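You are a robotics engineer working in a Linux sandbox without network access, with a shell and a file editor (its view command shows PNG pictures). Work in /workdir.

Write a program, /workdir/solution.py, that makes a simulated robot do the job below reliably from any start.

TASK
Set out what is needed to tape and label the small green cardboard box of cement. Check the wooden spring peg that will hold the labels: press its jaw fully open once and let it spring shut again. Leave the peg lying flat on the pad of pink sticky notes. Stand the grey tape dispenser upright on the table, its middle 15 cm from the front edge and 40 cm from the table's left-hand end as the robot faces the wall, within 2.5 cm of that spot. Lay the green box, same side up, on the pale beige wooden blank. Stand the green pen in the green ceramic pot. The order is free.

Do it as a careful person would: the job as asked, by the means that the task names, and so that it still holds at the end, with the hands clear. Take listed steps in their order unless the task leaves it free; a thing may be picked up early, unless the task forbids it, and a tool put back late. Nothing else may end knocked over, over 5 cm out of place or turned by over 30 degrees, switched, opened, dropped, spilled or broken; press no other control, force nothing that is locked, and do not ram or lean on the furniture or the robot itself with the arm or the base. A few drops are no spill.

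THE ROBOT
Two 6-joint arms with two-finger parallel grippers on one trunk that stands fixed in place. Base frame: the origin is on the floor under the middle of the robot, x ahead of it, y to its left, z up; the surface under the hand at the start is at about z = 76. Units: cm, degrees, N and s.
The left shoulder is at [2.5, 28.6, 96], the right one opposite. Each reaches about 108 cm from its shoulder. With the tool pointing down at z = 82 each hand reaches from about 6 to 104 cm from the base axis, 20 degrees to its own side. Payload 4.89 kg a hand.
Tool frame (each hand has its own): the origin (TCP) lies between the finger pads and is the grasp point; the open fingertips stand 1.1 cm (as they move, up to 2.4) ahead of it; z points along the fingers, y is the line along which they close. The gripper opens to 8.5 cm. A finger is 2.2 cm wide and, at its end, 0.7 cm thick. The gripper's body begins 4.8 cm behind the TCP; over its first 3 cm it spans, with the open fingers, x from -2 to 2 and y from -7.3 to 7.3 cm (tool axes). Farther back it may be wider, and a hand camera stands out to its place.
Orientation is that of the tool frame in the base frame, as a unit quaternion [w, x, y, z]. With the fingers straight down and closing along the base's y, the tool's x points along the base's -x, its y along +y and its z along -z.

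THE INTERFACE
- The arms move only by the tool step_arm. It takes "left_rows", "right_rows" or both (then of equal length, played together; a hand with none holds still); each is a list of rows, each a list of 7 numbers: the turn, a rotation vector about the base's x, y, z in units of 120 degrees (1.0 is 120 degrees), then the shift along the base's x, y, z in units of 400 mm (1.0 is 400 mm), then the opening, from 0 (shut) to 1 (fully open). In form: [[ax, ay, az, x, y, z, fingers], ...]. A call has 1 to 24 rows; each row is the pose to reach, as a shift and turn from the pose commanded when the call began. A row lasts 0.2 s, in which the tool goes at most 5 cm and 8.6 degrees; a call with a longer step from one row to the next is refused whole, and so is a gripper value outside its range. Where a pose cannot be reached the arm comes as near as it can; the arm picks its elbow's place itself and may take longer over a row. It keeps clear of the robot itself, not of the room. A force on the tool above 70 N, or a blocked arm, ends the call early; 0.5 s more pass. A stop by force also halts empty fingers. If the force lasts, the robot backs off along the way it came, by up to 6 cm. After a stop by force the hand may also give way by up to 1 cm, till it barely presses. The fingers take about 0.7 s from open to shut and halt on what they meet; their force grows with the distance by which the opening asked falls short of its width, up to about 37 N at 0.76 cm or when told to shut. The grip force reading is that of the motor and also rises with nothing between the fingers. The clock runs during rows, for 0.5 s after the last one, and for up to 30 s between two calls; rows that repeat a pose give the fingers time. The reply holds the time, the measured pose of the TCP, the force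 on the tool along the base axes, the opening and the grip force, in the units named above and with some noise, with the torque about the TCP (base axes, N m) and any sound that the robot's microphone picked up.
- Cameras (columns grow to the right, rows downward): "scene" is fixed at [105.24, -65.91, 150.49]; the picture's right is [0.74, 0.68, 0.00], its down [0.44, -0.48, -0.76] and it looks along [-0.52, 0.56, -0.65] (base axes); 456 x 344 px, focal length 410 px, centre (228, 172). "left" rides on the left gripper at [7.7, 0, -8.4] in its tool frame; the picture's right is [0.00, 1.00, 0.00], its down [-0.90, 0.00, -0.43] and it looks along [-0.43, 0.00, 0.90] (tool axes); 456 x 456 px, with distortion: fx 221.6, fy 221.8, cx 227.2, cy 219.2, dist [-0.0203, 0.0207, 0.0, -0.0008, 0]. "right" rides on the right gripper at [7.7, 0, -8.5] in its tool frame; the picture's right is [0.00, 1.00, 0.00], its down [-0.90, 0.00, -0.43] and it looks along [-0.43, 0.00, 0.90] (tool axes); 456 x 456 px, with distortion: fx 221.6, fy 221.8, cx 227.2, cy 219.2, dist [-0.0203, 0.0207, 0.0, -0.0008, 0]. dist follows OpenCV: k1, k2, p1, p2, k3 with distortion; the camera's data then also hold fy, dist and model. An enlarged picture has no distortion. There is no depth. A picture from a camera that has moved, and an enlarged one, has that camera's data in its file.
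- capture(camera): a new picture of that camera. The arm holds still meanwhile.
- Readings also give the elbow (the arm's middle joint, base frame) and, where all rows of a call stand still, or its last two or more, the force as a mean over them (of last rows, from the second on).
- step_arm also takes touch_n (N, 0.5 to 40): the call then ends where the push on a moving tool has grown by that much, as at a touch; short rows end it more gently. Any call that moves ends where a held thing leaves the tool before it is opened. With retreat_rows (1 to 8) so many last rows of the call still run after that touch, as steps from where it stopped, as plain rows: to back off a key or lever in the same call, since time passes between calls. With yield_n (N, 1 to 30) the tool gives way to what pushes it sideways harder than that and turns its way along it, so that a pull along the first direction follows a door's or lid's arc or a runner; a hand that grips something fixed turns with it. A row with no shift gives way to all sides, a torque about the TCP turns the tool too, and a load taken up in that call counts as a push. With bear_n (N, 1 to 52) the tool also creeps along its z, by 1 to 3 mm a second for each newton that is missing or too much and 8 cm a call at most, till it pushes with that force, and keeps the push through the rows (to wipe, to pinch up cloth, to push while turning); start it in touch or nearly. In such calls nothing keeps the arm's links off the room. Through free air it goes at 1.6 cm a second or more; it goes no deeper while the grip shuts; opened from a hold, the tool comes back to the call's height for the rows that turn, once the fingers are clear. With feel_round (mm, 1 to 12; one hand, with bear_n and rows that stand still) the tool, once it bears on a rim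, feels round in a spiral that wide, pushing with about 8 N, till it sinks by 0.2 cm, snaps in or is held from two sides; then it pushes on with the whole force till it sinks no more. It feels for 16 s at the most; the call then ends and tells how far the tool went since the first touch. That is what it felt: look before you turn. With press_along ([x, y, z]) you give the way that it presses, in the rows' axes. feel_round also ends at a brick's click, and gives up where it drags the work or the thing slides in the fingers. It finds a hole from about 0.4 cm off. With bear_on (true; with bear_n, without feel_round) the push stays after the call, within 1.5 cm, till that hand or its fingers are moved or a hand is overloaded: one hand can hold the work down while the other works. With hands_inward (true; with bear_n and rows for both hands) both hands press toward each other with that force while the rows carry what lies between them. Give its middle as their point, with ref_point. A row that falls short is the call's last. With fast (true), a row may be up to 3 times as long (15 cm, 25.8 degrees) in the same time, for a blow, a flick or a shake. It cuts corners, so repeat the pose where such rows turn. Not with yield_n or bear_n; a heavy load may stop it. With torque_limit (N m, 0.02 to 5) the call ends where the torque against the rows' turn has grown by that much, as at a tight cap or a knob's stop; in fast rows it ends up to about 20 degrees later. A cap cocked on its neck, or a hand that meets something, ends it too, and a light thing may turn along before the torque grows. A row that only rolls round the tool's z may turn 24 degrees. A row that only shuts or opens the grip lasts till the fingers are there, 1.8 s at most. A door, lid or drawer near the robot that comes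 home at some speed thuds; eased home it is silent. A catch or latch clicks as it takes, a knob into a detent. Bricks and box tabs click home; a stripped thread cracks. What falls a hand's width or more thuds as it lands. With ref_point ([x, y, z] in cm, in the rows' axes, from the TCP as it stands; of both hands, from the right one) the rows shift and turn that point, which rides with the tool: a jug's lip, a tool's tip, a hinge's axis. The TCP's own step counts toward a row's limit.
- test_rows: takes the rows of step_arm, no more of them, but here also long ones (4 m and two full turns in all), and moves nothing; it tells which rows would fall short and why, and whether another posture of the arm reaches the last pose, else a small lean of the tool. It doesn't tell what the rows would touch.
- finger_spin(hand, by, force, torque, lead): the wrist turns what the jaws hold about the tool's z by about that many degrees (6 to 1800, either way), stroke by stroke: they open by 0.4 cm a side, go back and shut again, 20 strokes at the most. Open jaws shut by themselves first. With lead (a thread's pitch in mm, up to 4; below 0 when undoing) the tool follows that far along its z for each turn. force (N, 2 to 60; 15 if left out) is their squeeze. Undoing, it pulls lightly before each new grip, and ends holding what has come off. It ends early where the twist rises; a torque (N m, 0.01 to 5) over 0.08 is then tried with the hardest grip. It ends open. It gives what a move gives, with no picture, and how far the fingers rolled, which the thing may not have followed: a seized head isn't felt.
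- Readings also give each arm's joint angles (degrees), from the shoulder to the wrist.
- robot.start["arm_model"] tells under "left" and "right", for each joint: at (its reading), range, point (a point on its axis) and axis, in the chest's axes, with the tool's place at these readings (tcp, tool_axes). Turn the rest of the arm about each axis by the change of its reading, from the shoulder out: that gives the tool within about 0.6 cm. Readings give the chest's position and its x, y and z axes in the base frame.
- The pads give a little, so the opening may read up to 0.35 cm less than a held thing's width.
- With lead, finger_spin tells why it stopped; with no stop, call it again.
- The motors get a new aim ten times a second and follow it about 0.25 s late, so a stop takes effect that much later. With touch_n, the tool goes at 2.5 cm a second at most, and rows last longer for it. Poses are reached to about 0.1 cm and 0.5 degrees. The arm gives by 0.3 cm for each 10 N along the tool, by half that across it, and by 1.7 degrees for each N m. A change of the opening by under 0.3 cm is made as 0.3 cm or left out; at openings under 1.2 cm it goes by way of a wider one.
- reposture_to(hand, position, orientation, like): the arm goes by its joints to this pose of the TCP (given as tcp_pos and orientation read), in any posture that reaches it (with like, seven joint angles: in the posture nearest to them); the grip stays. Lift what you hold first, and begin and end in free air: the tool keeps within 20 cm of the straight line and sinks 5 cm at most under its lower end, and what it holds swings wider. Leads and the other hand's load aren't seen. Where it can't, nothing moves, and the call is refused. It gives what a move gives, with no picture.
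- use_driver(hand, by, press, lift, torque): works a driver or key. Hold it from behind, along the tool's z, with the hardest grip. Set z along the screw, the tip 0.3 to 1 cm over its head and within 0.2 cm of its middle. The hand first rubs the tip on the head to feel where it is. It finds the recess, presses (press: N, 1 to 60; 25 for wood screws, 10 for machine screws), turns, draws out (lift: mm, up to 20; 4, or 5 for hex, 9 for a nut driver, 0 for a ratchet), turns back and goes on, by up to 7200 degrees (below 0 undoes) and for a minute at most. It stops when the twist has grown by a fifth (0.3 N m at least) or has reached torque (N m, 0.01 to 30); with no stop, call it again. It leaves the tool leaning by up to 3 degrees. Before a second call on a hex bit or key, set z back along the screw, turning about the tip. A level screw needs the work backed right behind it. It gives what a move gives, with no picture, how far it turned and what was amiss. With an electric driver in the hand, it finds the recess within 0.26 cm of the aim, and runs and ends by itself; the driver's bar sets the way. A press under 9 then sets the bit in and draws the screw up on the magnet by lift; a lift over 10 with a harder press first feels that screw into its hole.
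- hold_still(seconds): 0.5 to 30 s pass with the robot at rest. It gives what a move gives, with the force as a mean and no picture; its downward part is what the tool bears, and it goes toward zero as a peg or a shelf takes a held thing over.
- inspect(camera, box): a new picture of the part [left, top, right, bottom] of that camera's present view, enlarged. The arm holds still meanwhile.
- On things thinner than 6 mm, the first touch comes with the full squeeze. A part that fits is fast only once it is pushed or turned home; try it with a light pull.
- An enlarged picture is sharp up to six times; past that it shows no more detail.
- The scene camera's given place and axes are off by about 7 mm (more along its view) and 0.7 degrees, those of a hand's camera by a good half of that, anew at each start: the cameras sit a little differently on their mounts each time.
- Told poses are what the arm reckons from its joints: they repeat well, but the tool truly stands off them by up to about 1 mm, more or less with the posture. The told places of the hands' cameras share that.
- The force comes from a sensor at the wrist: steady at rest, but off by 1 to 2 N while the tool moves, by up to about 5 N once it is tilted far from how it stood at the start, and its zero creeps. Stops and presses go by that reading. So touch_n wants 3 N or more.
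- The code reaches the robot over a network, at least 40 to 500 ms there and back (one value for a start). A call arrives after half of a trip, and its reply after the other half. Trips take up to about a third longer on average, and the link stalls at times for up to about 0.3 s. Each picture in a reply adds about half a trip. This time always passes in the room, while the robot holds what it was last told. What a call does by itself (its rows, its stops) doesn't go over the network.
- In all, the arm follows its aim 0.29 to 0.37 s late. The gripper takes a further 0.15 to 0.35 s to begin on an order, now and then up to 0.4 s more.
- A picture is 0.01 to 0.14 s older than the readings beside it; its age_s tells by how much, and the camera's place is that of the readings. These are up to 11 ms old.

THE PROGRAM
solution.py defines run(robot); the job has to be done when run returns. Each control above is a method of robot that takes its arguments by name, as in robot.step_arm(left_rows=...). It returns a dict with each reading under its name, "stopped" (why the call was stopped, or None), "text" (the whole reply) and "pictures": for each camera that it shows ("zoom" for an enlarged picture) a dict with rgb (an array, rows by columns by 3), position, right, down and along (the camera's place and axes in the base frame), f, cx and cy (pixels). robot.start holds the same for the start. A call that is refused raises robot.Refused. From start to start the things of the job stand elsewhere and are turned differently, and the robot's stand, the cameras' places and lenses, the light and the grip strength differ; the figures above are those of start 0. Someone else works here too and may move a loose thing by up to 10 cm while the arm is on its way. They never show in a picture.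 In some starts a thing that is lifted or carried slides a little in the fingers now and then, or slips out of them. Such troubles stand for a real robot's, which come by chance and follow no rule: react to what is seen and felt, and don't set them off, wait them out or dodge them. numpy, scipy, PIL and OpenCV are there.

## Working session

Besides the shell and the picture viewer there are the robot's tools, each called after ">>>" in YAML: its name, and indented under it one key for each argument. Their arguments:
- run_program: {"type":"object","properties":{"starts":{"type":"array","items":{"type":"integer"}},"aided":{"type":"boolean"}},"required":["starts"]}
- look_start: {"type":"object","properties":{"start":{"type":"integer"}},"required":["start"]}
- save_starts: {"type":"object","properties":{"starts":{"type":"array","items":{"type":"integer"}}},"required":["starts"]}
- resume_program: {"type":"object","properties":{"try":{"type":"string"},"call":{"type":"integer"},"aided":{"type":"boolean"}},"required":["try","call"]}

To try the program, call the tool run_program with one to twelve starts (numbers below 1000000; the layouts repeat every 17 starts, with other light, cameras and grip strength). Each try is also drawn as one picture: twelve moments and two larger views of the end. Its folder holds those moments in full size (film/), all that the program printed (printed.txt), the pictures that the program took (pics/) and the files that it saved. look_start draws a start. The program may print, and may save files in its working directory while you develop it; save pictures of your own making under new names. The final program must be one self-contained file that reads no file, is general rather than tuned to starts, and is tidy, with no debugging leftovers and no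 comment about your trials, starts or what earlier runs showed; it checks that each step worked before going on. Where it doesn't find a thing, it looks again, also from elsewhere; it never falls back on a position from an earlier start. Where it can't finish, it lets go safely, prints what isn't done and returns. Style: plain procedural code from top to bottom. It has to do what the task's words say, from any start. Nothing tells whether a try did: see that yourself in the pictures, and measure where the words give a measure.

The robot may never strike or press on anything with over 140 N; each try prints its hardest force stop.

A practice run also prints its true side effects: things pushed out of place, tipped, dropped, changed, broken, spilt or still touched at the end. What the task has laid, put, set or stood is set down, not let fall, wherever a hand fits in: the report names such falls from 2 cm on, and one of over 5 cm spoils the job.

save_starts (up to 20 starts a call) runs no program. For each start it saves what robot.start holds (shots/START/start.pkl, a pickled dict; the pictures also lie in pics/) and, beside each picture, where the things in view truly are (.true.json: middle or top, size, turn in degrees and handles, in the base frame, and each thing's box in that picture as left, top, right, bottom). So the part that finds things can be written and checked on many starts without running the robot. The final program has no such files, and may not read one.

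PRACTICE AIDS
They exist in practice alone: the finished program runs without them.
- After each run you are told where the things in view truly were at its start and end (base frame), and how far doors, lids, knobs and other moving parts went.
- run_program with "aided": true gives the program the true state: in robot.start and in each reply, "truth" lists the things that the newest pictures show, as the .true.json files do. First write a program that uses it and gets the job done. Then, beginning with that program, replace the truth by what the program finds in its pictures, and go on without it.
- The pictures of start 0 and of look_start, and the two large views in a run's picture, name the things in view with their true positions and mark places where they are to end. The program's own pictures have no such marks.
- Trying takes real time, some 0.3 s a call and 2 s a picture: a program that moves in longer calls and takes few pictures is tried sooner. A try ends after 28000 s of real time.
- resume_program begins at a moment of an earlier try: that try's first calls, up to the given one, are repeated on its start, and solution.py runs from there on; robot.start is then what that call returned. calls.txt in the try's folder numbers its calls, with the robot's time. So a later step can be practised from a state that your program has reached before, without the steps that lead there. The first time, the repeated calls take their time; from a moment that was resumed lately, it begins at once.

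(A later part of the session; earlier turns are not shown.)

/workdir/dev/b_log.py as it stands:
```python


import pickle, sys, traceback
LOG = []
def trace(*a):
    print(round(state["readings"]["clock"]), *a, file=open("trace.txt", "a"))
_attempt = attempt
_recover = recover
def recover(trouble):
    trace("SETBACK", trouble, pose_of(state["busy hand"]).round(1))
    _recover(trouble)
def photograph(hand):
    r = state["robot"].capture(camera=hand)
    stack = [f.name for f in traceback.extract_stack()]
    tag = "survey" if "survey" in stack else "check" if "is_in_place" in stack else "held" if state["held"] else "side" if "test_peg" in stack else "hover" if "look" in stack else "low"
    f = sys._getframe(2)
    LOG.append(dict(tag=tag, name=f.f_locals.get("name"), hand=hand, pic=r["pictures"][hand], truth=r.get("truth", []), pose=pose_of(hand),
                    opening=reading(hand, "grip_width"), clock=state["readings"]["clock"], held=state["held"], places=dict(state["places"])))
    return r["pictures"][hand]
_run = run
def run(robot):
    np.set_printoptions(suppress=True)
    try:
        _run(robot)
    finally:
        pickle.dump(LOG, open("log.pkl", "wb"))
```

View /workdir/out/a.png

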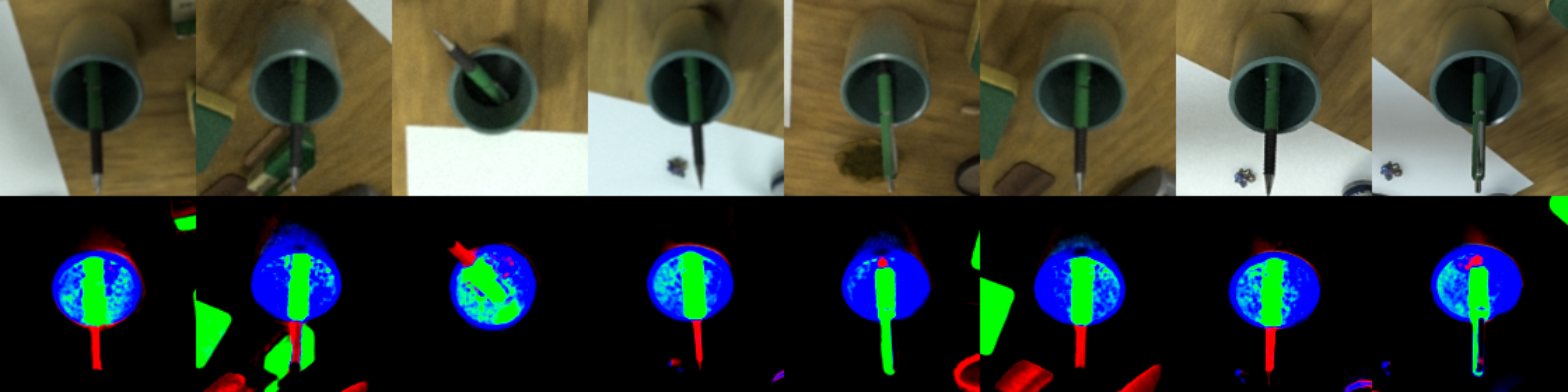

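```bash
cd /workdir; ls; ls dev; wc -l dev/b_*.py; cat dev/build.sh; cat dev/b_motion.py
```

```text
__pycache__
dev
out
pics
runs
shots
solution.py
start0
a_job.py
a_motion.py
a_plan.py
a_truth.py
b_job.py
b_log.py
b_motion.py
b_plan.py
b_vision.py
build.sh
cal0.py
cs.py
data.py
e1.py
e2.py
e3.py
fake.py
fing.py
lm.py
mont.py
mot.py
rd.py
t1.py
t2.py
t3.py
t4.py
t5.py
t6.py
t7.py
tbl.py
vt.py
  396 dev/b_job.py
   26 dev/b_log.py
  203 dev/b_motion.py
  196 dev/b_plan.py
  245 dev/b_vision.py
 1066 total
cd /workdir; cat dev/b_motion.py dev/b_plan.py dev/b_vision.py dev/b_job.py dev/b_log.py > solution.py; python -m py_compile solution.py
import math

import cv2
import numpy as np
from scipy import ndimage
from scipy.optimize import minimize
from scipy.spatial import cKDTree
from scipy.spatial.transform import Rotation
from scipy.stats import siegelslopes

TABLE_Z = 76.0
HANDS = ("left", "right")
SIDE = {"left": 1.0, "right": -1.0}
FULL_OPENING = 8.5
TRAVEL_Z = TABLE_Z + 20.0

state = {}


class Setback(Exception):
    """A step did not work; the job that it belongs to may be tried again."""


class Slip(Setback):
    """The held thing has left the fingers."""


def wrap(angle):
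    return (angle + 180.0) % 360.0 - 180.0


def heading(yaw):
    return np.array([math.cos(math.radians(yaw)), math.sin(math.radians(yaw)), 0.0])


def turned(yaw, pitch=0.0):
    cy, sy, _ = heading(yaw)
    cp, sp, _ = heading(pitch)
    return np.array([[cy * cp, -sy, cy * sp], [sy * cp, cy, sy * sp], [-sp, 0.0, cp]])


def tool_axes(pose):
    return turned(pose[3], 180.0 + pose[4])


def tool_pose(local, target, yaw, pitch):
    """The pose that brings a point of the tool frame to a point of the room."""
    return np.array([*(target - turned(yaw, 180.0 + pitch) @ local), yaw, pitch])


def raised(pose, by):
    return pose + np.array([0.0, 0.0, by, 0.0, 0.0])


def tip_reach(opening):
    """How far the fingertips stand ahead of the TCP."""
    return float(np.interp(opening, [0.0, 2.5, 4.2, 5.9, 8.5], [2.38, 2.38, 2.22, 1.9, 1.08]))


def arm_bearing(hand, wrist):
    dx, dy = wrist[0] - 6.0, wrist[1] - 42.0 * SIDE[hand]
    return math.degrees(math.atan2(dy, dx) + SIDE[hand] * math.asin(13.4 / max(math.hypot(dx, dy), 14.0)))


def unwound(hand, pose):
    """The same pose with its yaw counted the way the wrist has to turn to it."""
    bearing = arm_bearing(hand, pose[:3] - 24.2 * tool_axes(pose)[:, 2])
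    return np.array([*pose[:3], bearing + wrap(pose[3] - bearing), pose[4]])


def wrist_joints(hand, pose):
    axes = tool_axes(pose)
    outer = pose[:3] - 24.2 * axes[:, 2]
    normal = heading(arm_bearing(hand, outer) + 90.0)
    link = np.cross(axes[:, 2], normal)
    return outer, outer - 10.0 * link / np.linalg.norm(link), normal


def in_reach(hand, pose):
    axes = tool_axes(pose)
    outer, inner, normal = wrist_joints(hand, pose)
    arm = inner + 13.4 * SIDE[hand] * normal - np.array([6.0, 42.0 * SIDE[hand], 96.0])
    roll_ok = (outer - inner) @ axes[:, 0] < 9.85
    return 22.0 < np.linalg.norm(arm) < 81.2 and roll_ok and abs(axes[:, 2] @ normal) < 0.85


def reading(hand, name):
    return state["readings"][f"{hand}_{name}"]


def pose_of(hand):
    w, x, y, z = reading(hand, "orientation")
    axes = Rotation.from_quat([x, y, z, w]).as_matrix()
    yaw = math.degrees(math.atan2(-axes[0, 1], axes[1, 1]))
    pitch = math.degrees(math.atan2(axes[2, 0], -axes[2, 2]))
    return unwound(hand, np.array([*reading(hand, "tcp_pos"), yaw, pitch]))


def between(poses, stride, turn):
    """Poses along a chain of straight moves, without the first one."""
    path = []
    for a, b in zip(poses, poses[1:]):
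        count = max(1, math.ceil(max(np.linalg.norm(b[:3] - a[:3]) / stride, np.linalg.norm(b[3:] - a[3:]) / turn)))
        path += [a + (b - a) * (i + 1) / count for i in range(count)]
    return path


def send(rows, **options):
    """Plays rows of [turn in degrees, shift in cm] and tells why they ended early, if they did."""
    scale = np.array([120.0] * 3 + [40.0] * 3)
    for hand in rows:
        grip = min(1.0, state["opening"][hand] / FULL_OPENING)
        options[f"{hand}_rows"] = [[*map(float, row / scale), grip] for row in rows[hand]]
    try:
        state["readings"] = state["robot"].step_arm(**options)
    except state["robot"].Refused as refusal:
        raise Setback(f"a move was refused: {refusal}")
    stop = state["readings"]["stopped"]
    if stop and "left the tool" in stop:
        raise Slip("it slipped out of the fingers")
    if stop and "touch_n" not in options:
        raise Setback(stop)
    return stop


def follow(paths, **options):
    origin = {hand: pose_of(hand) for hand in paths}
    length = max(len(path) for path in paths.values())
    chunk = 10 if options.get("fast") else 21
    for first in range(0, length, chunk):
        rows = {}
        for hand, path in paths.items():
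            poses = [path[min(i, len(path) - 1)] for i in range(first, min(first + chunk, length))]
            back = tool_axes(origin[hand]).T
            turns = [Rotation.from_matrix(tool_axes(pose) @ back).as_rotvec(degrees=True) for pose in poses]
            rows[hand] = [np.array([*turn, *(pose - origin[hand])[:3]]) for turn, pose in zip(turns, poses)]
            origin[hand] = poses[-1]
        if send(rows, **options):
            return True
    for hand in paths:
        miss = np.abs(pose_of(hand) - unwound(hand, origin[hand]))
        if miss[:3].max() > 1.0 or miss[3:].max() > 4.0:
            raise Setback(f"the {hand} arm fell short of its aim")
    return False


def move(hand, *poses, stride=4.5, turn=8.0, **options):
    """Moves through the poses; True if a touch ended the move."""
    chain = [pose_of(hand)] + [unwound(hand, pose) for pose in poses]
    return follow({hand: between(chain, stride, turn)}, **options)


def sweep(goals):
    """Takes empty hands briskly through free air, all at once."""
    follow({hand: between([pose_of(hand), unwound(hand, np.array(goal, float))], 8.0, 16.0)
            for hand, goal in goals.items()}, fast=True)


def set_opening(hand, opening):
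    state["opening"][hand] = opening
    send({hand: [np.zeros(6)]})
    return reading(hand, "grip_width")


def home_pose(hand):
    return np.array([40.0, 50.0 * SIDE[hand], TABLE_Z + 32.0, 0.0, 0.0])


def aloft(hand, pose):
    """A pose at travelling height over another, drawn in toward home as far as the arm's reach asks."""
    high = raised(pose, max(0.0, TRAVEL_Z - pose[2]))
    inward = (home_pose(hand) - high) * [1.0, 1.0, 0.0, 0.0, 1.0]
    return next((high + share * inward for share in np.arange(0.0, 1.0, 0.05) if in_reach(hand, high + share * inward)),
                high + inward)


def rise(hand):
    pose = pose_of(hand)
    if pose[2] < TRAVEL_Z - 1.0:
        lift = max([0.0] + [dz for dz in np.linspace(0.0, TRAVEL_Z - pose[2], 10) if in_reach(hand, raised(pose, dz))])
        move(hand, raised(pose, lift), aloft(hand, pose))


def park(hand):
    if np.linalg.norm(pose_of(hand)[:3] - home_pose(hand)[:3]) > 3.0:
        rise(hand)
        state["opening"][hand] = FULL_OPENING
        sweep({hand: home_pose(hand)})


def travel(hand, pose):
    """Brings the empty, open hand to a pose by way of free air, the other hand out of the way."""
    park("right" if hand == "left" else "left")
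    state["busy hand"] = hand
    shift = unwound(hand, pose) - pose_of(hand)
    if np.linalg.norm(shift[:2]) > 3.0 or np.abs(shift[3:]).max() > 20.0:
        rise(hand)
        state["opening"][hand] = FULL_OPENING
        sweep({hand: aloft(hand, pose)})
    if np.abs(unwound(hand, pose) - pose_of(hand)).max() > 0.3:
        move(hand, pose)
    if reading(hand, "grip_width") < FULL_OPENING - 0.3:
        set_opening(hand, FULL_OPENING)
```

```bash
cd /workdir; cat dev/b_plan.py
```

```text
SIZE = {"peg": (7.2, 1.0, 1.2), "pad": (7.6, 7.6, 1.0), "dispenser": (15.0, 5.8, 7.2), "box": (10.4, 2.2, 4.6),
        "blank": (8.0, 5.6, 0.6), "pen": (14.2, 1.1, 1.1), "pot": (6.6, 6.6, 7.5)}
# opening on the way in, height of the fingertips over the thing's foot, opening asked in the grip
GRIP = {"peg": (3.0, 0.2, 0.0), "dispenser": (8.5, 1.3, 0.0), "box": (4.6, 0.4, 1.9), "pen": (3.0, 0.15, 0.0)}
BASE = {"peg": "pad", "dispenser": None, "box": "blank", "pen": "pot"}
PEN_LEAN = 18.0
POT_FLOOR = 0.8


def block_points(size, spacing=0.7):
    ticks = [np.linspace(-s / 2, s / 2, math.ceil(s / spacing) + 1) for s in size]
    points = np.stack(np.meshgrid(*ticks), -1).reshape(-1, 3)
    points = points[(np.abs(points) >= np.array(size) / 2 - 1e-6).any(1)]
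    return points + [0.0, 0.0, size[2] / 2]


def solid_points(name, spacing=0.7):
    points = block_points(SIZE[name], spacing)
    if name == "pot":
        radius = np.linalg.norm(points[:, :2], axis=1, keepdims=True)
        points[:, :2] *= np.minimum(1.0, SIZE["pot"][0] / 2 / np.maximum(radius, 1e-6))
    if name == "dispenser":
        points[:, 2] = np.minimum(points[:, 2], np.where(np.abs(points[:, 1]) < 1.5, 7.2, 6.0))
    return points


def offset_on(place, points):
    """Where points of the room lie in the frame of a place."""
    return (points - place[:3]) @ turned(place[3])


def lies_on(name, place):
    """The flat thing under the middle of a place, if there is one."""
    for base in ("pad", "blank"):
        if name in BASE and base in state["places"]:
            if (np.abs(offset_on(state["places"][base], place[:3]))[:2] < np.array(SIZE[base][:2]) / 2).all():
                return base
    return None


def on_table(points, margin):
    offset = offset_on(state["corner"], points)
    return (offset[..., 0] > margin) & (offset[..., 1] < -margin)


def obstacles(*ignored):
    clouds = [state["clutter"]]
    for name, place in state["places"].items():
        if name not in ignored:
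            clouds.append(solid_points(name) @ turned(place[3]).T + place[:3])
        if name == "pot" and "pen" in state["done"]:
            clouds.append(block_points((9.0, 9.0, 6.0), 1.5) + place[:3] + [0.0, 0.0, SIZE["pot"][2]])
    return cKDTree(np.vstack(clouds))


def hand_spheres(opening):
    """Spheres [x, y, z, radius] in the tool frame that cover fingers, gripper, camera and wrist."""
    half, tip = opening / 2, tip_reach(opening)
    knuckle = 5.4 + 0.11 * opening
    finger = [(half + 0.35, tip - 0.4, 0.4), (half + 0.5, tip - 1.3, 0.5), (half + 0.6, tip - 2.3, 0.6),
              (half + 0.7, tip - 3.4, 0.7), (half + 1.5, tip - 4.4, 0.9), (half + 2.3, tip - 5.2, 1.0),
              ((half + 2.3 + knuckle) / 2, tip / 2 - 6.3, 1.0), (knuckle, -7.2, 1.1), (knuckle, -9.0, 1.1)]
    spheres = [(x, side * y, z, r) for y, z, r in finger for side in (-1, 1) for x in (-0.75, 0.75)]
    spheres += [(0.0, y, -7.0, 2.2) for y in (-2.0, 2.0)]
    spheres += [(0.0, 0.0, z, 4.4) for z in (-11.0, -15.0, -19.0)] + [(0.0, 0.0, -24.2, 6.0)]
    spheres += [(8.4, 0.0, -9.8, 2.8), (5.0, 0.0, -11.5, 2.0), (-5.0, 0.0, -8.8, 2.2)]
    return np.array(spheres)


def clearances(tree, spheres, poses):
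    centres = np.array([spheres[:, :3] @ tool_axes(pose).T + pose[:3] for pose in poses])
    return np.minimum(2.0, (tree.query(centres, distance_upper_bound=8.0)[0] - spheres[:, 3]).min(1))


def stance_cost(hand, tree, spheres, pose, lift):
    """How awkward it is to come down to a pose from above; infinite out of reach."""
    if not (in_reach(hand, pose) and in_reach(hand, raised(pose, lift))):
        return math.inf
    gap = clearances(tree, spheres, [raised(pose, dz) for dz in (0.0, 1.5, 3.0, 5.0)]).min()
    return 4.0 * (2.0 - gap) ** 2 + abs(wrap(unwound(hand, pose)[3] - arm_bearing(hand, pose[:3]))) / 180.0


def grips(name):
    """Every way to take a thing: its cost, the tool's pose and how the thing then sits in the tool frame."""
    place = state["places"][name]
    if name == "pen":
        choices = [(flip, pitch, 2.6, flip / 60.0 + abs(pitch - 25.0) / 20.0) for flip in (0.0, 180.0) for pitch in (25.0, 15.0)]
    else:
        pitches = (0.0, -10.0, 10.0) if name == "dispenser" else (0.0, -10.0, 10.0, -20.0, 20.0, -30.0, 30.0)
        choices = [(flip, pitch, along, abs(pitch) / 8.0 + 1.5 * abs(along))
                   for flip in (0.0, 180.0) for pitch in pitches for along in ((0.0, -1.5, 1.5) if name == "box" else (0.0,))]
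    for flip, pitch, along, cost in choices:
        yaw = place[3] + flip
        height = GRIP[name][1] + 1.1 * abs(math.sin(math.radians(pitch)))
        tips = place[:3] + along * heading(yaw) + [0.0, 0.0, height]
        pose = tool_pose([0.0, 0.0, tip_reach(SIZE[name][1])], tips, yaw, pitch)
        yield cost, pose, {"name": name, "foot": (place[:3] - pose[:3]) @ tool_axes(pose), "pitch": pitch}


def nearest(options, pose):
    """The option whose pose is most like the given one."""
    return min(options, key=lambda option: np.abs(wrap(option[1] - pose)).sum())


def load_spheres(hold):
    points = solid_points(hold["name"], 1.5) @ turned(0.0, 180.0 + hold["pitch"]) + hold["foot"]
    return np.column_stack([points, np.zeros(len(points))])


def drops(hold, goal):
    """Every way to set a held thing down at a goal: its cost and the tool's pose."""
    level = turned(0.0, 180.0 + hold["pitch"])
    low_end = hold["foot"] + np.array([-SIZE["pen"][0] / 2, 0.0, SIZE["pen"][2] / 2]) @ level
    for cost, spot, yaw in goal["spots"]:
        for turn in (yaw, yaw + 180.0):
            if goal["on"] == "pot":
                yield cost, tool_pose(low_end, spot + heading(turn), turn, hold["pitch"] - 90.0 + PEN_LEAN)
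            else:
                yield cost, tool_pose(hold["foot"], spot, turn, hold["pitch"])


def dispenser_spot():
    return state["corner"][:3] + turned(state["corner"][3]) @ [15.0, -40.0, 0.0]


def goal_of(name):
    """What a thing is to end on, and the spots and yaws that will do, each with its cost."""
    base, turns = BASE[name], np.arange(-90.0, 90.0, 15.0)
    if base is None:
        shifts = [(0.0, np.zeros(3))] + [(3.0, 1.2 * heading(yaw)) for yaw in (0.0, 90.0, 180.0, 270.0)]
        return {"on": None, "spots": [(cost + abs(turn) / 15.0, dispenser_spot() + shift, state["places"][name][3] + turn)
                                      for cost, shift in shifts for turn in turns]}
    place = state["places"][base]
    top = place[:3] + [0.0, 0.0, POT_FLOOR if base == "pot" else SIZE[base][2]]
    return {"on": base, "spots": [(abs(turn) / 10.0 if base == "blank" else 0.0, top, place[3] + turn) for turn in turns]}


def halfway_goal(name):
    """Spots between the arms where one hand can leave a thing for the other."""
    spots = floor_grid((35.0, -12.0), (70.0, 13.0), 6.0).reshape(-1, 3) + [0.0, 0.0, TABLE_Z]
    return {"on": None, "spots": [(abs(spot[1]) / 6.0, spot, state["places"][name][3]) for spot in spots[on_table(spots, 10.0)]]}


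def best_drop(hand, hold, goal, start, tree):
    spheres = np.vstack([hand_spheres(GRIP[hold["name"]][0]), load_spheres(hold)])
    best = (math.inf, None)
    for cost, pose in sorted(drops(hold, goal), key=lambda option: option[0]):
        cost += abs(unwound(hand, pose)[3] - unwound(hand, start)[3]) / 120.0
        if cost < best[0]:
            best = min(best, (cost + stance_cost(hand, tree, spheres, pose, 10.0), pose), key=lambda option: option[0])
    return best


def plan_transfer(name, goal, ignored=()):
    """The cheapest hand and grip that reach both the thing and its goal."""
    at_start = obstacles(name, lies_on(name, state["places"][name]), *ignored)
    at_goal = obstacles(name, goal["on"], *ignored)
    spheres = hand_spheres(GRIP[name][0])
    options = [(cost + stance_cost(hand, at_start, spheres, pose, 10.0) + 0.7 * (hand != state["busy hand"]), hand, pose, hold)
               for cost, pose, hold in grips(name) for hand in HANDS]
    best = (math.inf, None, None)
    for cost, hand, pose, hold in sorted(options, key=lambda option: option[0]):
        if cost < best[0]:
            best = min(best, (cost + best_drop(hand, hold, goal, pose, at_goal)[0], hand, pose), key=lambda option: option[0])
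    return best


def plan_carry(hand, hold, start, end):
    """Waypoints that take a load from one pose to another, no higher than the things between ask."""
    tree = obstacles(hold["name"])
    spheres = np.vstack([hand_spheres(SIZE[hold["name"]][1]), load_spheres(hold)])
    start, end = unwound(hand, start), unwound(hand, end)
    across = np.array([start[1] - end[1], end[0] - start[0], 0.0, 0.0, 0.0])
    across /= max(np.linalg.norm(across), 1e-6)
    routes = [(lift + abs(detour) / 8.0 + abs(along - 0.5) / 2 + abs(spun - along) / 2, lift, detour, along, spun)
              for lift in (0.0, 1.0, 2.0, 3.0, 4.5, 6.0, 8.0, 11.0, 14.0) for detour in (0.0, 5.0, -5.0, 10.0, -10.0, 16.0, -16.0)
              for along in (0.5, 0.0, 1.0) for spun in (0.5, 0.0, 1.0)]
    best = (math.inf, None)
    for cost, lift, detour, along, spun in sorted(routes):
        if cost >= best[0]:
            break
        first, last = raised(start, lift), raised(end, max(0.0, start[2] + lift - end[2]))
        chain = [first, first + (last - first) * [along, along, spun, spun, spun] + detour * across, last]
        if lift and last[2] == end[2]:
            chain[1] = raised(chain[1], spun * lift)
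        path = np.array([first] + between(chain, 1.5, 8.0))
        if (on_table(chain[1][:3], 5.0) or detour == 0.0) and all(in_reach(hand, pose) for pose in path[::2]):
            gaps = clearances(tree, spheres, path)
            steps = np.arange(len(path))
            wanted = np.minimum(1.5, np.minimum(max(gaps[0], 0.3) + 0.4 * steps, max(gaps[-1], 0.3) + 0.4 * steps[::-1]))
            best = min(best, (cost + 12.0 * max(0.0, (wanted - gaps).max()), chain), key=lambda option: option[0])
    if best[1] is None:
        raise Setback("there is no way to carry it")
    return best[1]
```

```bash
cd /workdir; cat dev/b_vision.py
```

```text
def slab(x0, x1, half_width, z0, z1):
    return np.array([(x, y, z) for x in (x0, x1) for y in (-half_width, half_width) for z in (z0, z1)])


def drum(radius, z0, z1):
    return np.array([radius * heading(yaw) + [0.0, 0.0, z] for yaw in range(0, 360, 20) for z in (z0, z1)])


# the convex parts by which each thing is known: material and corners in the thing's own frame
LOOKS = {
    "peg": [("pale", slab(-3.6, 3.6, 0.5, 1.0, 1.1))],
    "pad": [("pink", slab(-3.8, 3.8, 3.8, 0.7, 1.0))],
    "blank": [("pale", slab(-4.0, 4.0, 2.8, 0.5, 0.6))],
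    "pen": [("green", slab(-2.3, 6.3, 0.5, 0.4, 0.7)), ("black", slab(-5.6, -2.3, 0.5, 0.4, 0.7))],
    "box": [("green", slab(-5.2, 1.6, 1.1, 0.3, 2.2)), ("cream", slab(1.6, 5.2, 1.1, 2.0, 2.2))],
    "dispenser": [("plastic", np.vstack([slab(-7.5, 7.5, 2.9, 0.5, 2.0), slab(-7.3, 7.3, 2.6, 5.0, 5.0)])),
                  ("cream", slab(-6.0, 6.0, 0.95, 5.5, 6.5))],
    "pot": [("teal", drum(3.3, 7.0, 7.5))],
}
# the least outline contrast at which a thing counts as seen
LIKENESS = {"peg": 0.5, "pad": 0.4, "blank": 0.33, "pen": 0.4, "box": 0.25, "dispenser": 0.35, "pot": 0.33}
# where the hands look from: x, y of the point between them, yaw and pitch
STATIONS = [(58.0, -14.0, 0.0, 0.0), (40.0, -14.0, 0.0, 0.0), (40.0, 16.0, 0.0, 0.0), (58.0, 16.0, 0.0, 0.0),
            (76.0, 14.0, 0.0, -10.0), (76.0, -14.0, 0.0, -10.0),
            (74.0, -14.0, -140.0, 15.0), (77.0, 0.0, -140.0, 15.0), (74.0, 14.0, -140.0, 15.0)]


def ramp(values, zero, one):
    return np.clip((values - zero) / (one - zero), 0.0, 1.0)


def band(values, middle, flat, limit):
    return ramp(np.abs(values - middle), limit, flat)


def tones_of(rgb):
    """Redness, blueness and lightness of each pixel, counted from those of the table's wood."""
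    logs = np.log(cv2.GaussianBlur(rgb.astype(np.float32), (0, 0), 0.8) + 6.0)
    tones = np.dstack([logs[..., 0] - logs[..., 1], logs[..., 2] - logs[..., 1], logs[..., 1]])
    lit = tones[::3, ::3].reshape(-1, 3)
    lit = lit[lit[:, 2] > min(3.3, np.median(lit[:, 2]))]
    yellowest = np.median(lit[lit[:, 1] <= np.percentile(lit[:, 1], 10)], axis=0)
    distance = np.abs((lit[:, :2] - yellowest[:2]) / [0.08, 0.15]).max(1)
    return tones - np.median(lit[distance <= max(1.0, distance.min())], axis=0)


def materials(tones):
    """How much each pixel looks like each material, from 0 to 1."""
    red, blue, light = np.moveaxis(tones, 2, 0)
    wood = band(red, 0.0, 0.06, 0.11) * band(blue, -0.02, 0.1, 0.17)
    shine = light - cv2.blur(light * wood, (51, 51)) / (cv2.blur(wood, (51, 51)) + 0.01)
    maps = {
        "wood": wood,
        "paper": band(red, -0.22, 0.08, 0.14) * ramp(blue, 0.35, 0.45) * ramp(light, 0.25, 0.45),
        "pale": ramp(1.5 * red + blue + 0.12 * shine, 0.06, 0.18) * band(red, 0.0, 0.08, 0.13) * ramp(blue, 0.4, 0.3) * ramp(shine, -0.4, -0.1),
        "pink": ramp(red, -0.19, -0.1) * ramp(blue, 0.4, 0.52) * ramp(light, -0.5, -0.2),
        "green": ramp(red, -0.24, -0.44) * ramp(blue + 0.3 * red, 0.3, 0.2),
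        "teal": ramp(red, -0.24, -0.38) * ramp(blue + 0.3 * red, 0.12, 0.24),
        "grey": band(red, -0.2, 0.1, 0.17) * ramp(blue, 0.15, 0.4) * ramp(light, 0.55, 0.35),
        "cream": band(red, -0.15, 0.06, 0.11) * band(blue, 0.21, 0.12, 0.22) * ramp(light, -0.7, -0.4),
        "black": ramp(light, -0.25, -0.75) * ramp(blue, 0.1, 0.28) * ramp(red, -0.4, -0.3),
    }
    maps["plastic"] = np.minimum(1.0, maps["grey"] + maps["cream"] + maps["black"])
    return {name: np.float32(values) for name, values in maps.items()}


def project(view, points):
    x, y, z = np.moveaxis((points - view["position"]) @ view["axes"].T, -1, 0)
    x, y = x / np.maximum(z, 0.5), y / np.maximum(z, 0.5)
    spread = np.minimum(x * x + y * y, 3.0)
    scale = view["f"] * (1.0 + view["dist"][0] * spread + view["dist"][1] * spread ** 2)
    return np.float32(np.stack([view["cx"] + scale * x, view["cy"] + scale * y], -1))


def sample(image, pixels):
    return cv2.remap(image, pixels, None, cv2.INTER_LINEAR)


def hand_parts(opening):
    """Convex pieces, in the tool frame, of what the hand hides from its own camera."""
    half, tip = opening / 2, tip_reach(opening)
    outlines = [(1.25, [(half - 0.1, tip + 0.15), (half + 0.8, tip + 0.15), (half - 0.1, tip - 3.9), (half + 1.5, tip - 1.6)]),
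                (1.7, [(half + 0.3, tip - 3.7), (half + 2.4, tip - 4.1), (0.6, -7.0), (7.0, -7.2)])]
    parts = [np.array([(x, side * y, z) for x in (-depth, depth) for y, z in outline])
             for depth, outline in outlines for side in (-1, 1)]
    return parts + [slab(-6.5, 2.0, 3.0, -7.5, -5.2)]


def make_view(hand, picture, pose, opening, load=None):
    axes = np.array([picture["right"], picture["down"], picture["along"]])
    view = {"axes": axes, "position": picture["position"] + state["camera shift"][hand] @ axes, "f": picture["f"],
            "cx": picture["cx"] - 0.5, "cy": picture["cy"] - 0.5, "dist": picture.get("dist", (0.0, 0.0)),
            "tones": np.float32(tones_of(picture["rgb"])), "clear": np.ones(picture["rgb"].shape[:2], np.float32)}
    view["maps"] = materials(view["tones"])
    for part in hand_parts(opening) + ([] if load is None else [load]):
        outline = cv2.convexHull(project(view, part @ tool_axes(pose).T + pose[:3]))
        cv2.fillConvexPoly(view["clear"], np.int32(outline.round()), 0.0)
    view["clear"] = cv2.erode(view["clear"], np.ones((5, 5)))
    return view


def camera_shift(hand, pictures, pose, opening):
    """Where the camera truly sits on its mount, from where its pictures show the open fingertips."""
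    warmth = np.max([np.float32(p["rgb"][..., 0]) - p["rgb"][..., 2] for p in pictures], axis=0)
    state["camera shift"][hand] = np.zeros(3)
    view = make_view(hand, pictures[-1], pose, opening)
    corners = np.array([(x, side * (opening / 2 + 0.06), tip_reach(opening)) for side in (-1, 1) for x in (0.95, -0.95)])
    corners = corners @ tool_axes(pose).T + pose[:3]
    seen = []
    for top, inner in project(view, corners).reshape(2, 2, 2):
        left, up = int(inner[0]) - 30, int(top[1]) - 25
        window = cv2.resize(warmth[up:up + 75, left:left + 60], None, fx=4, fy=4, interpolation=cv2.INTER_CUBIC)
        dark = ndimage.label(window < 0.45 * np.percentile(window, 85) + 0.55 * np.percentile(window, 5))[0]
        rows, columns = np.nonzero(dark == np.bincount(dark[dark > 0]).argmax())
        edge = np.percentile(columns[rows < rows.min() + 160], 99.5 if inner[0] < view["cx"] else 0.5)
        seen += [up - 0.4 + np.percentile(rows, 0.3) / 4, left - 0.4 + edge / 4]

    def misfit(shift):
        pixels = project({**view, "position": view["position"] + shift @ view["axes"]}, corners)
        return np.sum((pixels[[0, 1, 2, 3], [1, 0, 1, 0]] - seen) ** 2) + shift @ shift

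    best = minimize(misfit, np.zeros(3), method="Powell")
    return best.x if best.fun < 12.0 and np.linalg.norm(best.x) < 1.5 else np.zeros(3)


def outline_match(parts, place, view, reach):
    """Contrast across a thing's outline as it would show at a place: its sum, the length in sight and the whole length."""
    totals = np.zeros(3)
    steps = (np.arange(12) + 0.5)[:, None, None] / 12
    scale = view["f"] / max((place[:3] - view["position"]) @ view["axes"][2], 3.0)
    offsets = np.maximum(reach * scale, 1.0) * np.array([-1.0, -0.5, 0.5, 1.0])[:, None, None, None]
    for material, corners in parts:
        outline = cv2.convexHull(project(view, corners @ turned(place[3]).T + place[:3]))[:, 0]
        edges = np.roll(outline, -1, axis=0) - outline
        lengths = np.maximum(np.linalg.norm(edges, axis=1), 1e-3)
        outward = edges[:, ::-1] * [1.0, -1.0] / lengths[:, None]
        pixels = np.float32(outline + steps * edges + offsets * outward).reshape(4, -1, 2)
        values, weights = sample(view["maps"][material], pixels), sample(view["clear"], pixels).min(0) * np.tile(lengths, 12) / 12
        totals += [weights @ (values[:2].mean(0) - values[2:].mean(0)), weights.sum(), lengths.sum()]
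    return totals


def fit(parts, guess, views):
    """The place near a guess that suits the views best, and how well it does, from 0 to 1."""
    shown = [outline_match(parts, guess, view, 0.4) for view in views]
    views = [views[i] for i in np.argsort([-seen * seen / whole for _, seen, whole in shown])[:5]]
    length, width, _ = np.ptp(np.vstack([corners for _, corners in parts]), axis=0)
    units = np.array([[1.0, 0.0, 0.0, 0.0], [0.0, 1.0, 0.0, 0.0], [0.0, 0.0, 0.0, 90.0 / length]])
    place = np.array(guess, float)
    for reach in (0.3 + 0.12 * width, 0.35):
        best = minimize(lambda step: -sum(outline_match(parts, place + step @ units, view, reach)[0] for view in views),
                        np.zeros(3), method="Nelder-Mead",
                        options={"initial_simplex": np.vstack([np.zeros(3), reach * np.eye(3)]), "xatol": 0.02, "fatol": 0.3})
        place = place + best.x @ units
    contrast, seen, whole = np.sum([outline_match(parts, place, view, 0.45) for view in views], axis=0)
    return place, contrast / max(seen, 0.75 * whole)


def floor_grid(low, high, cell):
    return np.stack(np.meshgrid(np.arange(low[0], high[0], cell), np.arange(low[1], high[1], cell), [0.0], indexing="ij"), -1)[:, :, 0]


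def from_above(views, material, points):
    """A material's map on a level grid of points, steep and near views counting most."""
    total, weight = 0.0, 1e-12
    for view in views:
        pixels, ray = project(view, points), view["position"] - points
        trust = sample(view["clear"], pixels) * ray[..., 2] ** 4 / np.sum(ray * ray, -1) ** 3
        total, weight = total + trust * sample(view["maps"][material], pixels), weight + trust
    return np.float32(total / weight)


def candidates(name, views, low, high, count):
    """The places within a rectangle where the thing's footprint suits the views best."""
    cell, margin = 0.3, SIZE[name][0] / 2 + 1.5
    grid = floor_grid(low - margin, high + margin, cell)
    middle = int(margin / cell)
    layers = [from_above(views, material, grid + [0.0, 0.0, TABLE_Z + corners[:, 2].mean()]) for material, corners in LOOKS[name]]
    yaws = np.arange(0.0, {"pot": 1.0, "pad": 90.0, "pen": 360.0, "box": 360.0}.get(name, 180.0), 7.5)
    scores = np.zeros((len(yaws), *grid.shape[:2]), np.float32)
    for score, yaw in zip(scores, yaws):
        for layer, (_, corners) in zip(layers, LOOKS[name]):
            inside = np.zeros((2 * middle + 1,) * 2, np.uint8)
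            outline = cv2.convexHull(np.float32((corners @ turned(yaw).T)[:, 1::-1] / cell + middle))
            cv2.fillConvexPoly(inside, np.int32(outline * 16), 1, shift=4)
            distance = cv2.distanceTransform(1 - inside, cv2.DIST_L2, 3)
            around = (distance > 1.0) & (distance < 4.0)
            score += cv2.filter2D(layer, -1, np.float32(inside / inside.sum() - around / around.sum()))
    best = scores.max(0) * ((grid[..., :2] >= low) & (grid[..., :2] <= high)).all(-1)
    rows, columns = np.nonzero(best == ndimage.maximum_filter(best, 13))
    order = np.argsort(-best[rows, columns])[:count]
    return [np.array([*grid[i, j, :2], TABLE_Z, yaws[scores[:, i, j].argmax()]]) for i, j in zip(rows[order], columns[order])]


def table_corner(views):
    """The table's front left corner and the yaw of its side, from where its wood ends."""
    grid = floor_grid((5.0, -50.0), (100.0, 105.0), 0.4) + [0.0, 0.0, TABLE_Z]
    votes = [(sample(view["maps"]["wood"], pixels), sample(view["clear"], pixels))
             for view in views for pixels in [project(view, grid)]]
    seen = np.sum([clear for _, clear in votes], axis=0)
    wood = np.sum([wood * clear for wood, clear in votes], axis=0) > np.maximum(0.75 * seen, 0.5)
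    pieces = ndimage.label(ndimage.binary_opening(wood, iterations=3))[0]
    top = pieces == np.bincount(pieces[pieces > 0]).argmax()
    columns = np.nonzero(top.sum(0) > 30)[0]
    front = grid[top.argmax(0)[columns], columns]
    slope, _ = siegelslopes(front[:, 0], front[:, 1])
    axes = turned(-math.degrees(math.atan(slope)))
    rows = np.nonzero(top.sum(1) > 100)[0][8:70]
    left = grid[rows, top.shape[1] - 1 - top[rows, ::-1].argmax(1)]
    corner = axes @ [np.median(front @ axes[:, 0]) - 0.3, np.median(left @ axes[:, 1]) + 0.3, TABLE_Z]
    return np.array([*corner, -math.degrees(math.atan(slope))])


def relief(views, low, high):
    """Points on whatever stands on the table, from the height at which the views agree."""
    grid = floor_grid(low, high, 0.5)
    heights = np.arange(0.0, 22.0, 0.75)
    layers = [np.dstack([cv2.GaussianBlur(view["tones"], (0, 0), 1.2) * np.float32([2.0, 2.0, 1.0]),
                         np.maximum(view["maps"]["wood"], view["maps"]["paper"])]) for view in views]
    costs, solid = [], []
    for height in heights:
        pixels = [project(view, grid + [0.0, 0.0, TABLE_Z + height]) for view in views]
        weights = np.array([sample(view["clear"], at) for view, at in zip(views, pixels)])
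        values = np.array([sample(layer, at) for layer, at in zip(layers, pixels)])
        count = weights.sum(0)
        mean = np.einsum("vij,vijc->ijc", weights, values) / (count[..., None] + 1e-6)
        spread = np.minimum(np.linalg.norm((values - mean)[..., :3], axis=-1), 0.6)
        cost = np.where(count > 1.5, (weights * spread).sum(0) / np.maximum(count - 1.0, 0.5), 0.4)
        solid.append((mean[..., 3] < 0.25) & (count > 1.5))
        costs.append(cv2.GaussianBlur(np.float32(cost), (0, 0), 1.6) + 0.003 * height + ~solid[-1] * (height > 0))
    best = ndimage.median_filter(heights[np.argmin(costs, axis=0)], 3)
    return grid, best


def clutter_points(views, low, high):
    """Points that fill whatever stands on the table besides the job's own things."""
    grid, heights = relief(views, low, high)
    for name, place in state["places"].items():
        inside = (np.abs(offset_on(place, grid)[..., :2]) < np.array(SIZE[name][:2]) / 2 + 1.3).all(-1)
        heights[inside & (heights < SIZE[name][2] + 2.5)] = 0.0
    grid, heights = grid[heights > 0.0], heights[heights > 0.0]
    columns = [np.column_stack([grid[heights > depth, :2], TABLE_Z + heights[heights > depth] - depth]) for depth in range(21)]
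    return np.vstack([np.zeros((1, 3))] + columns)
```

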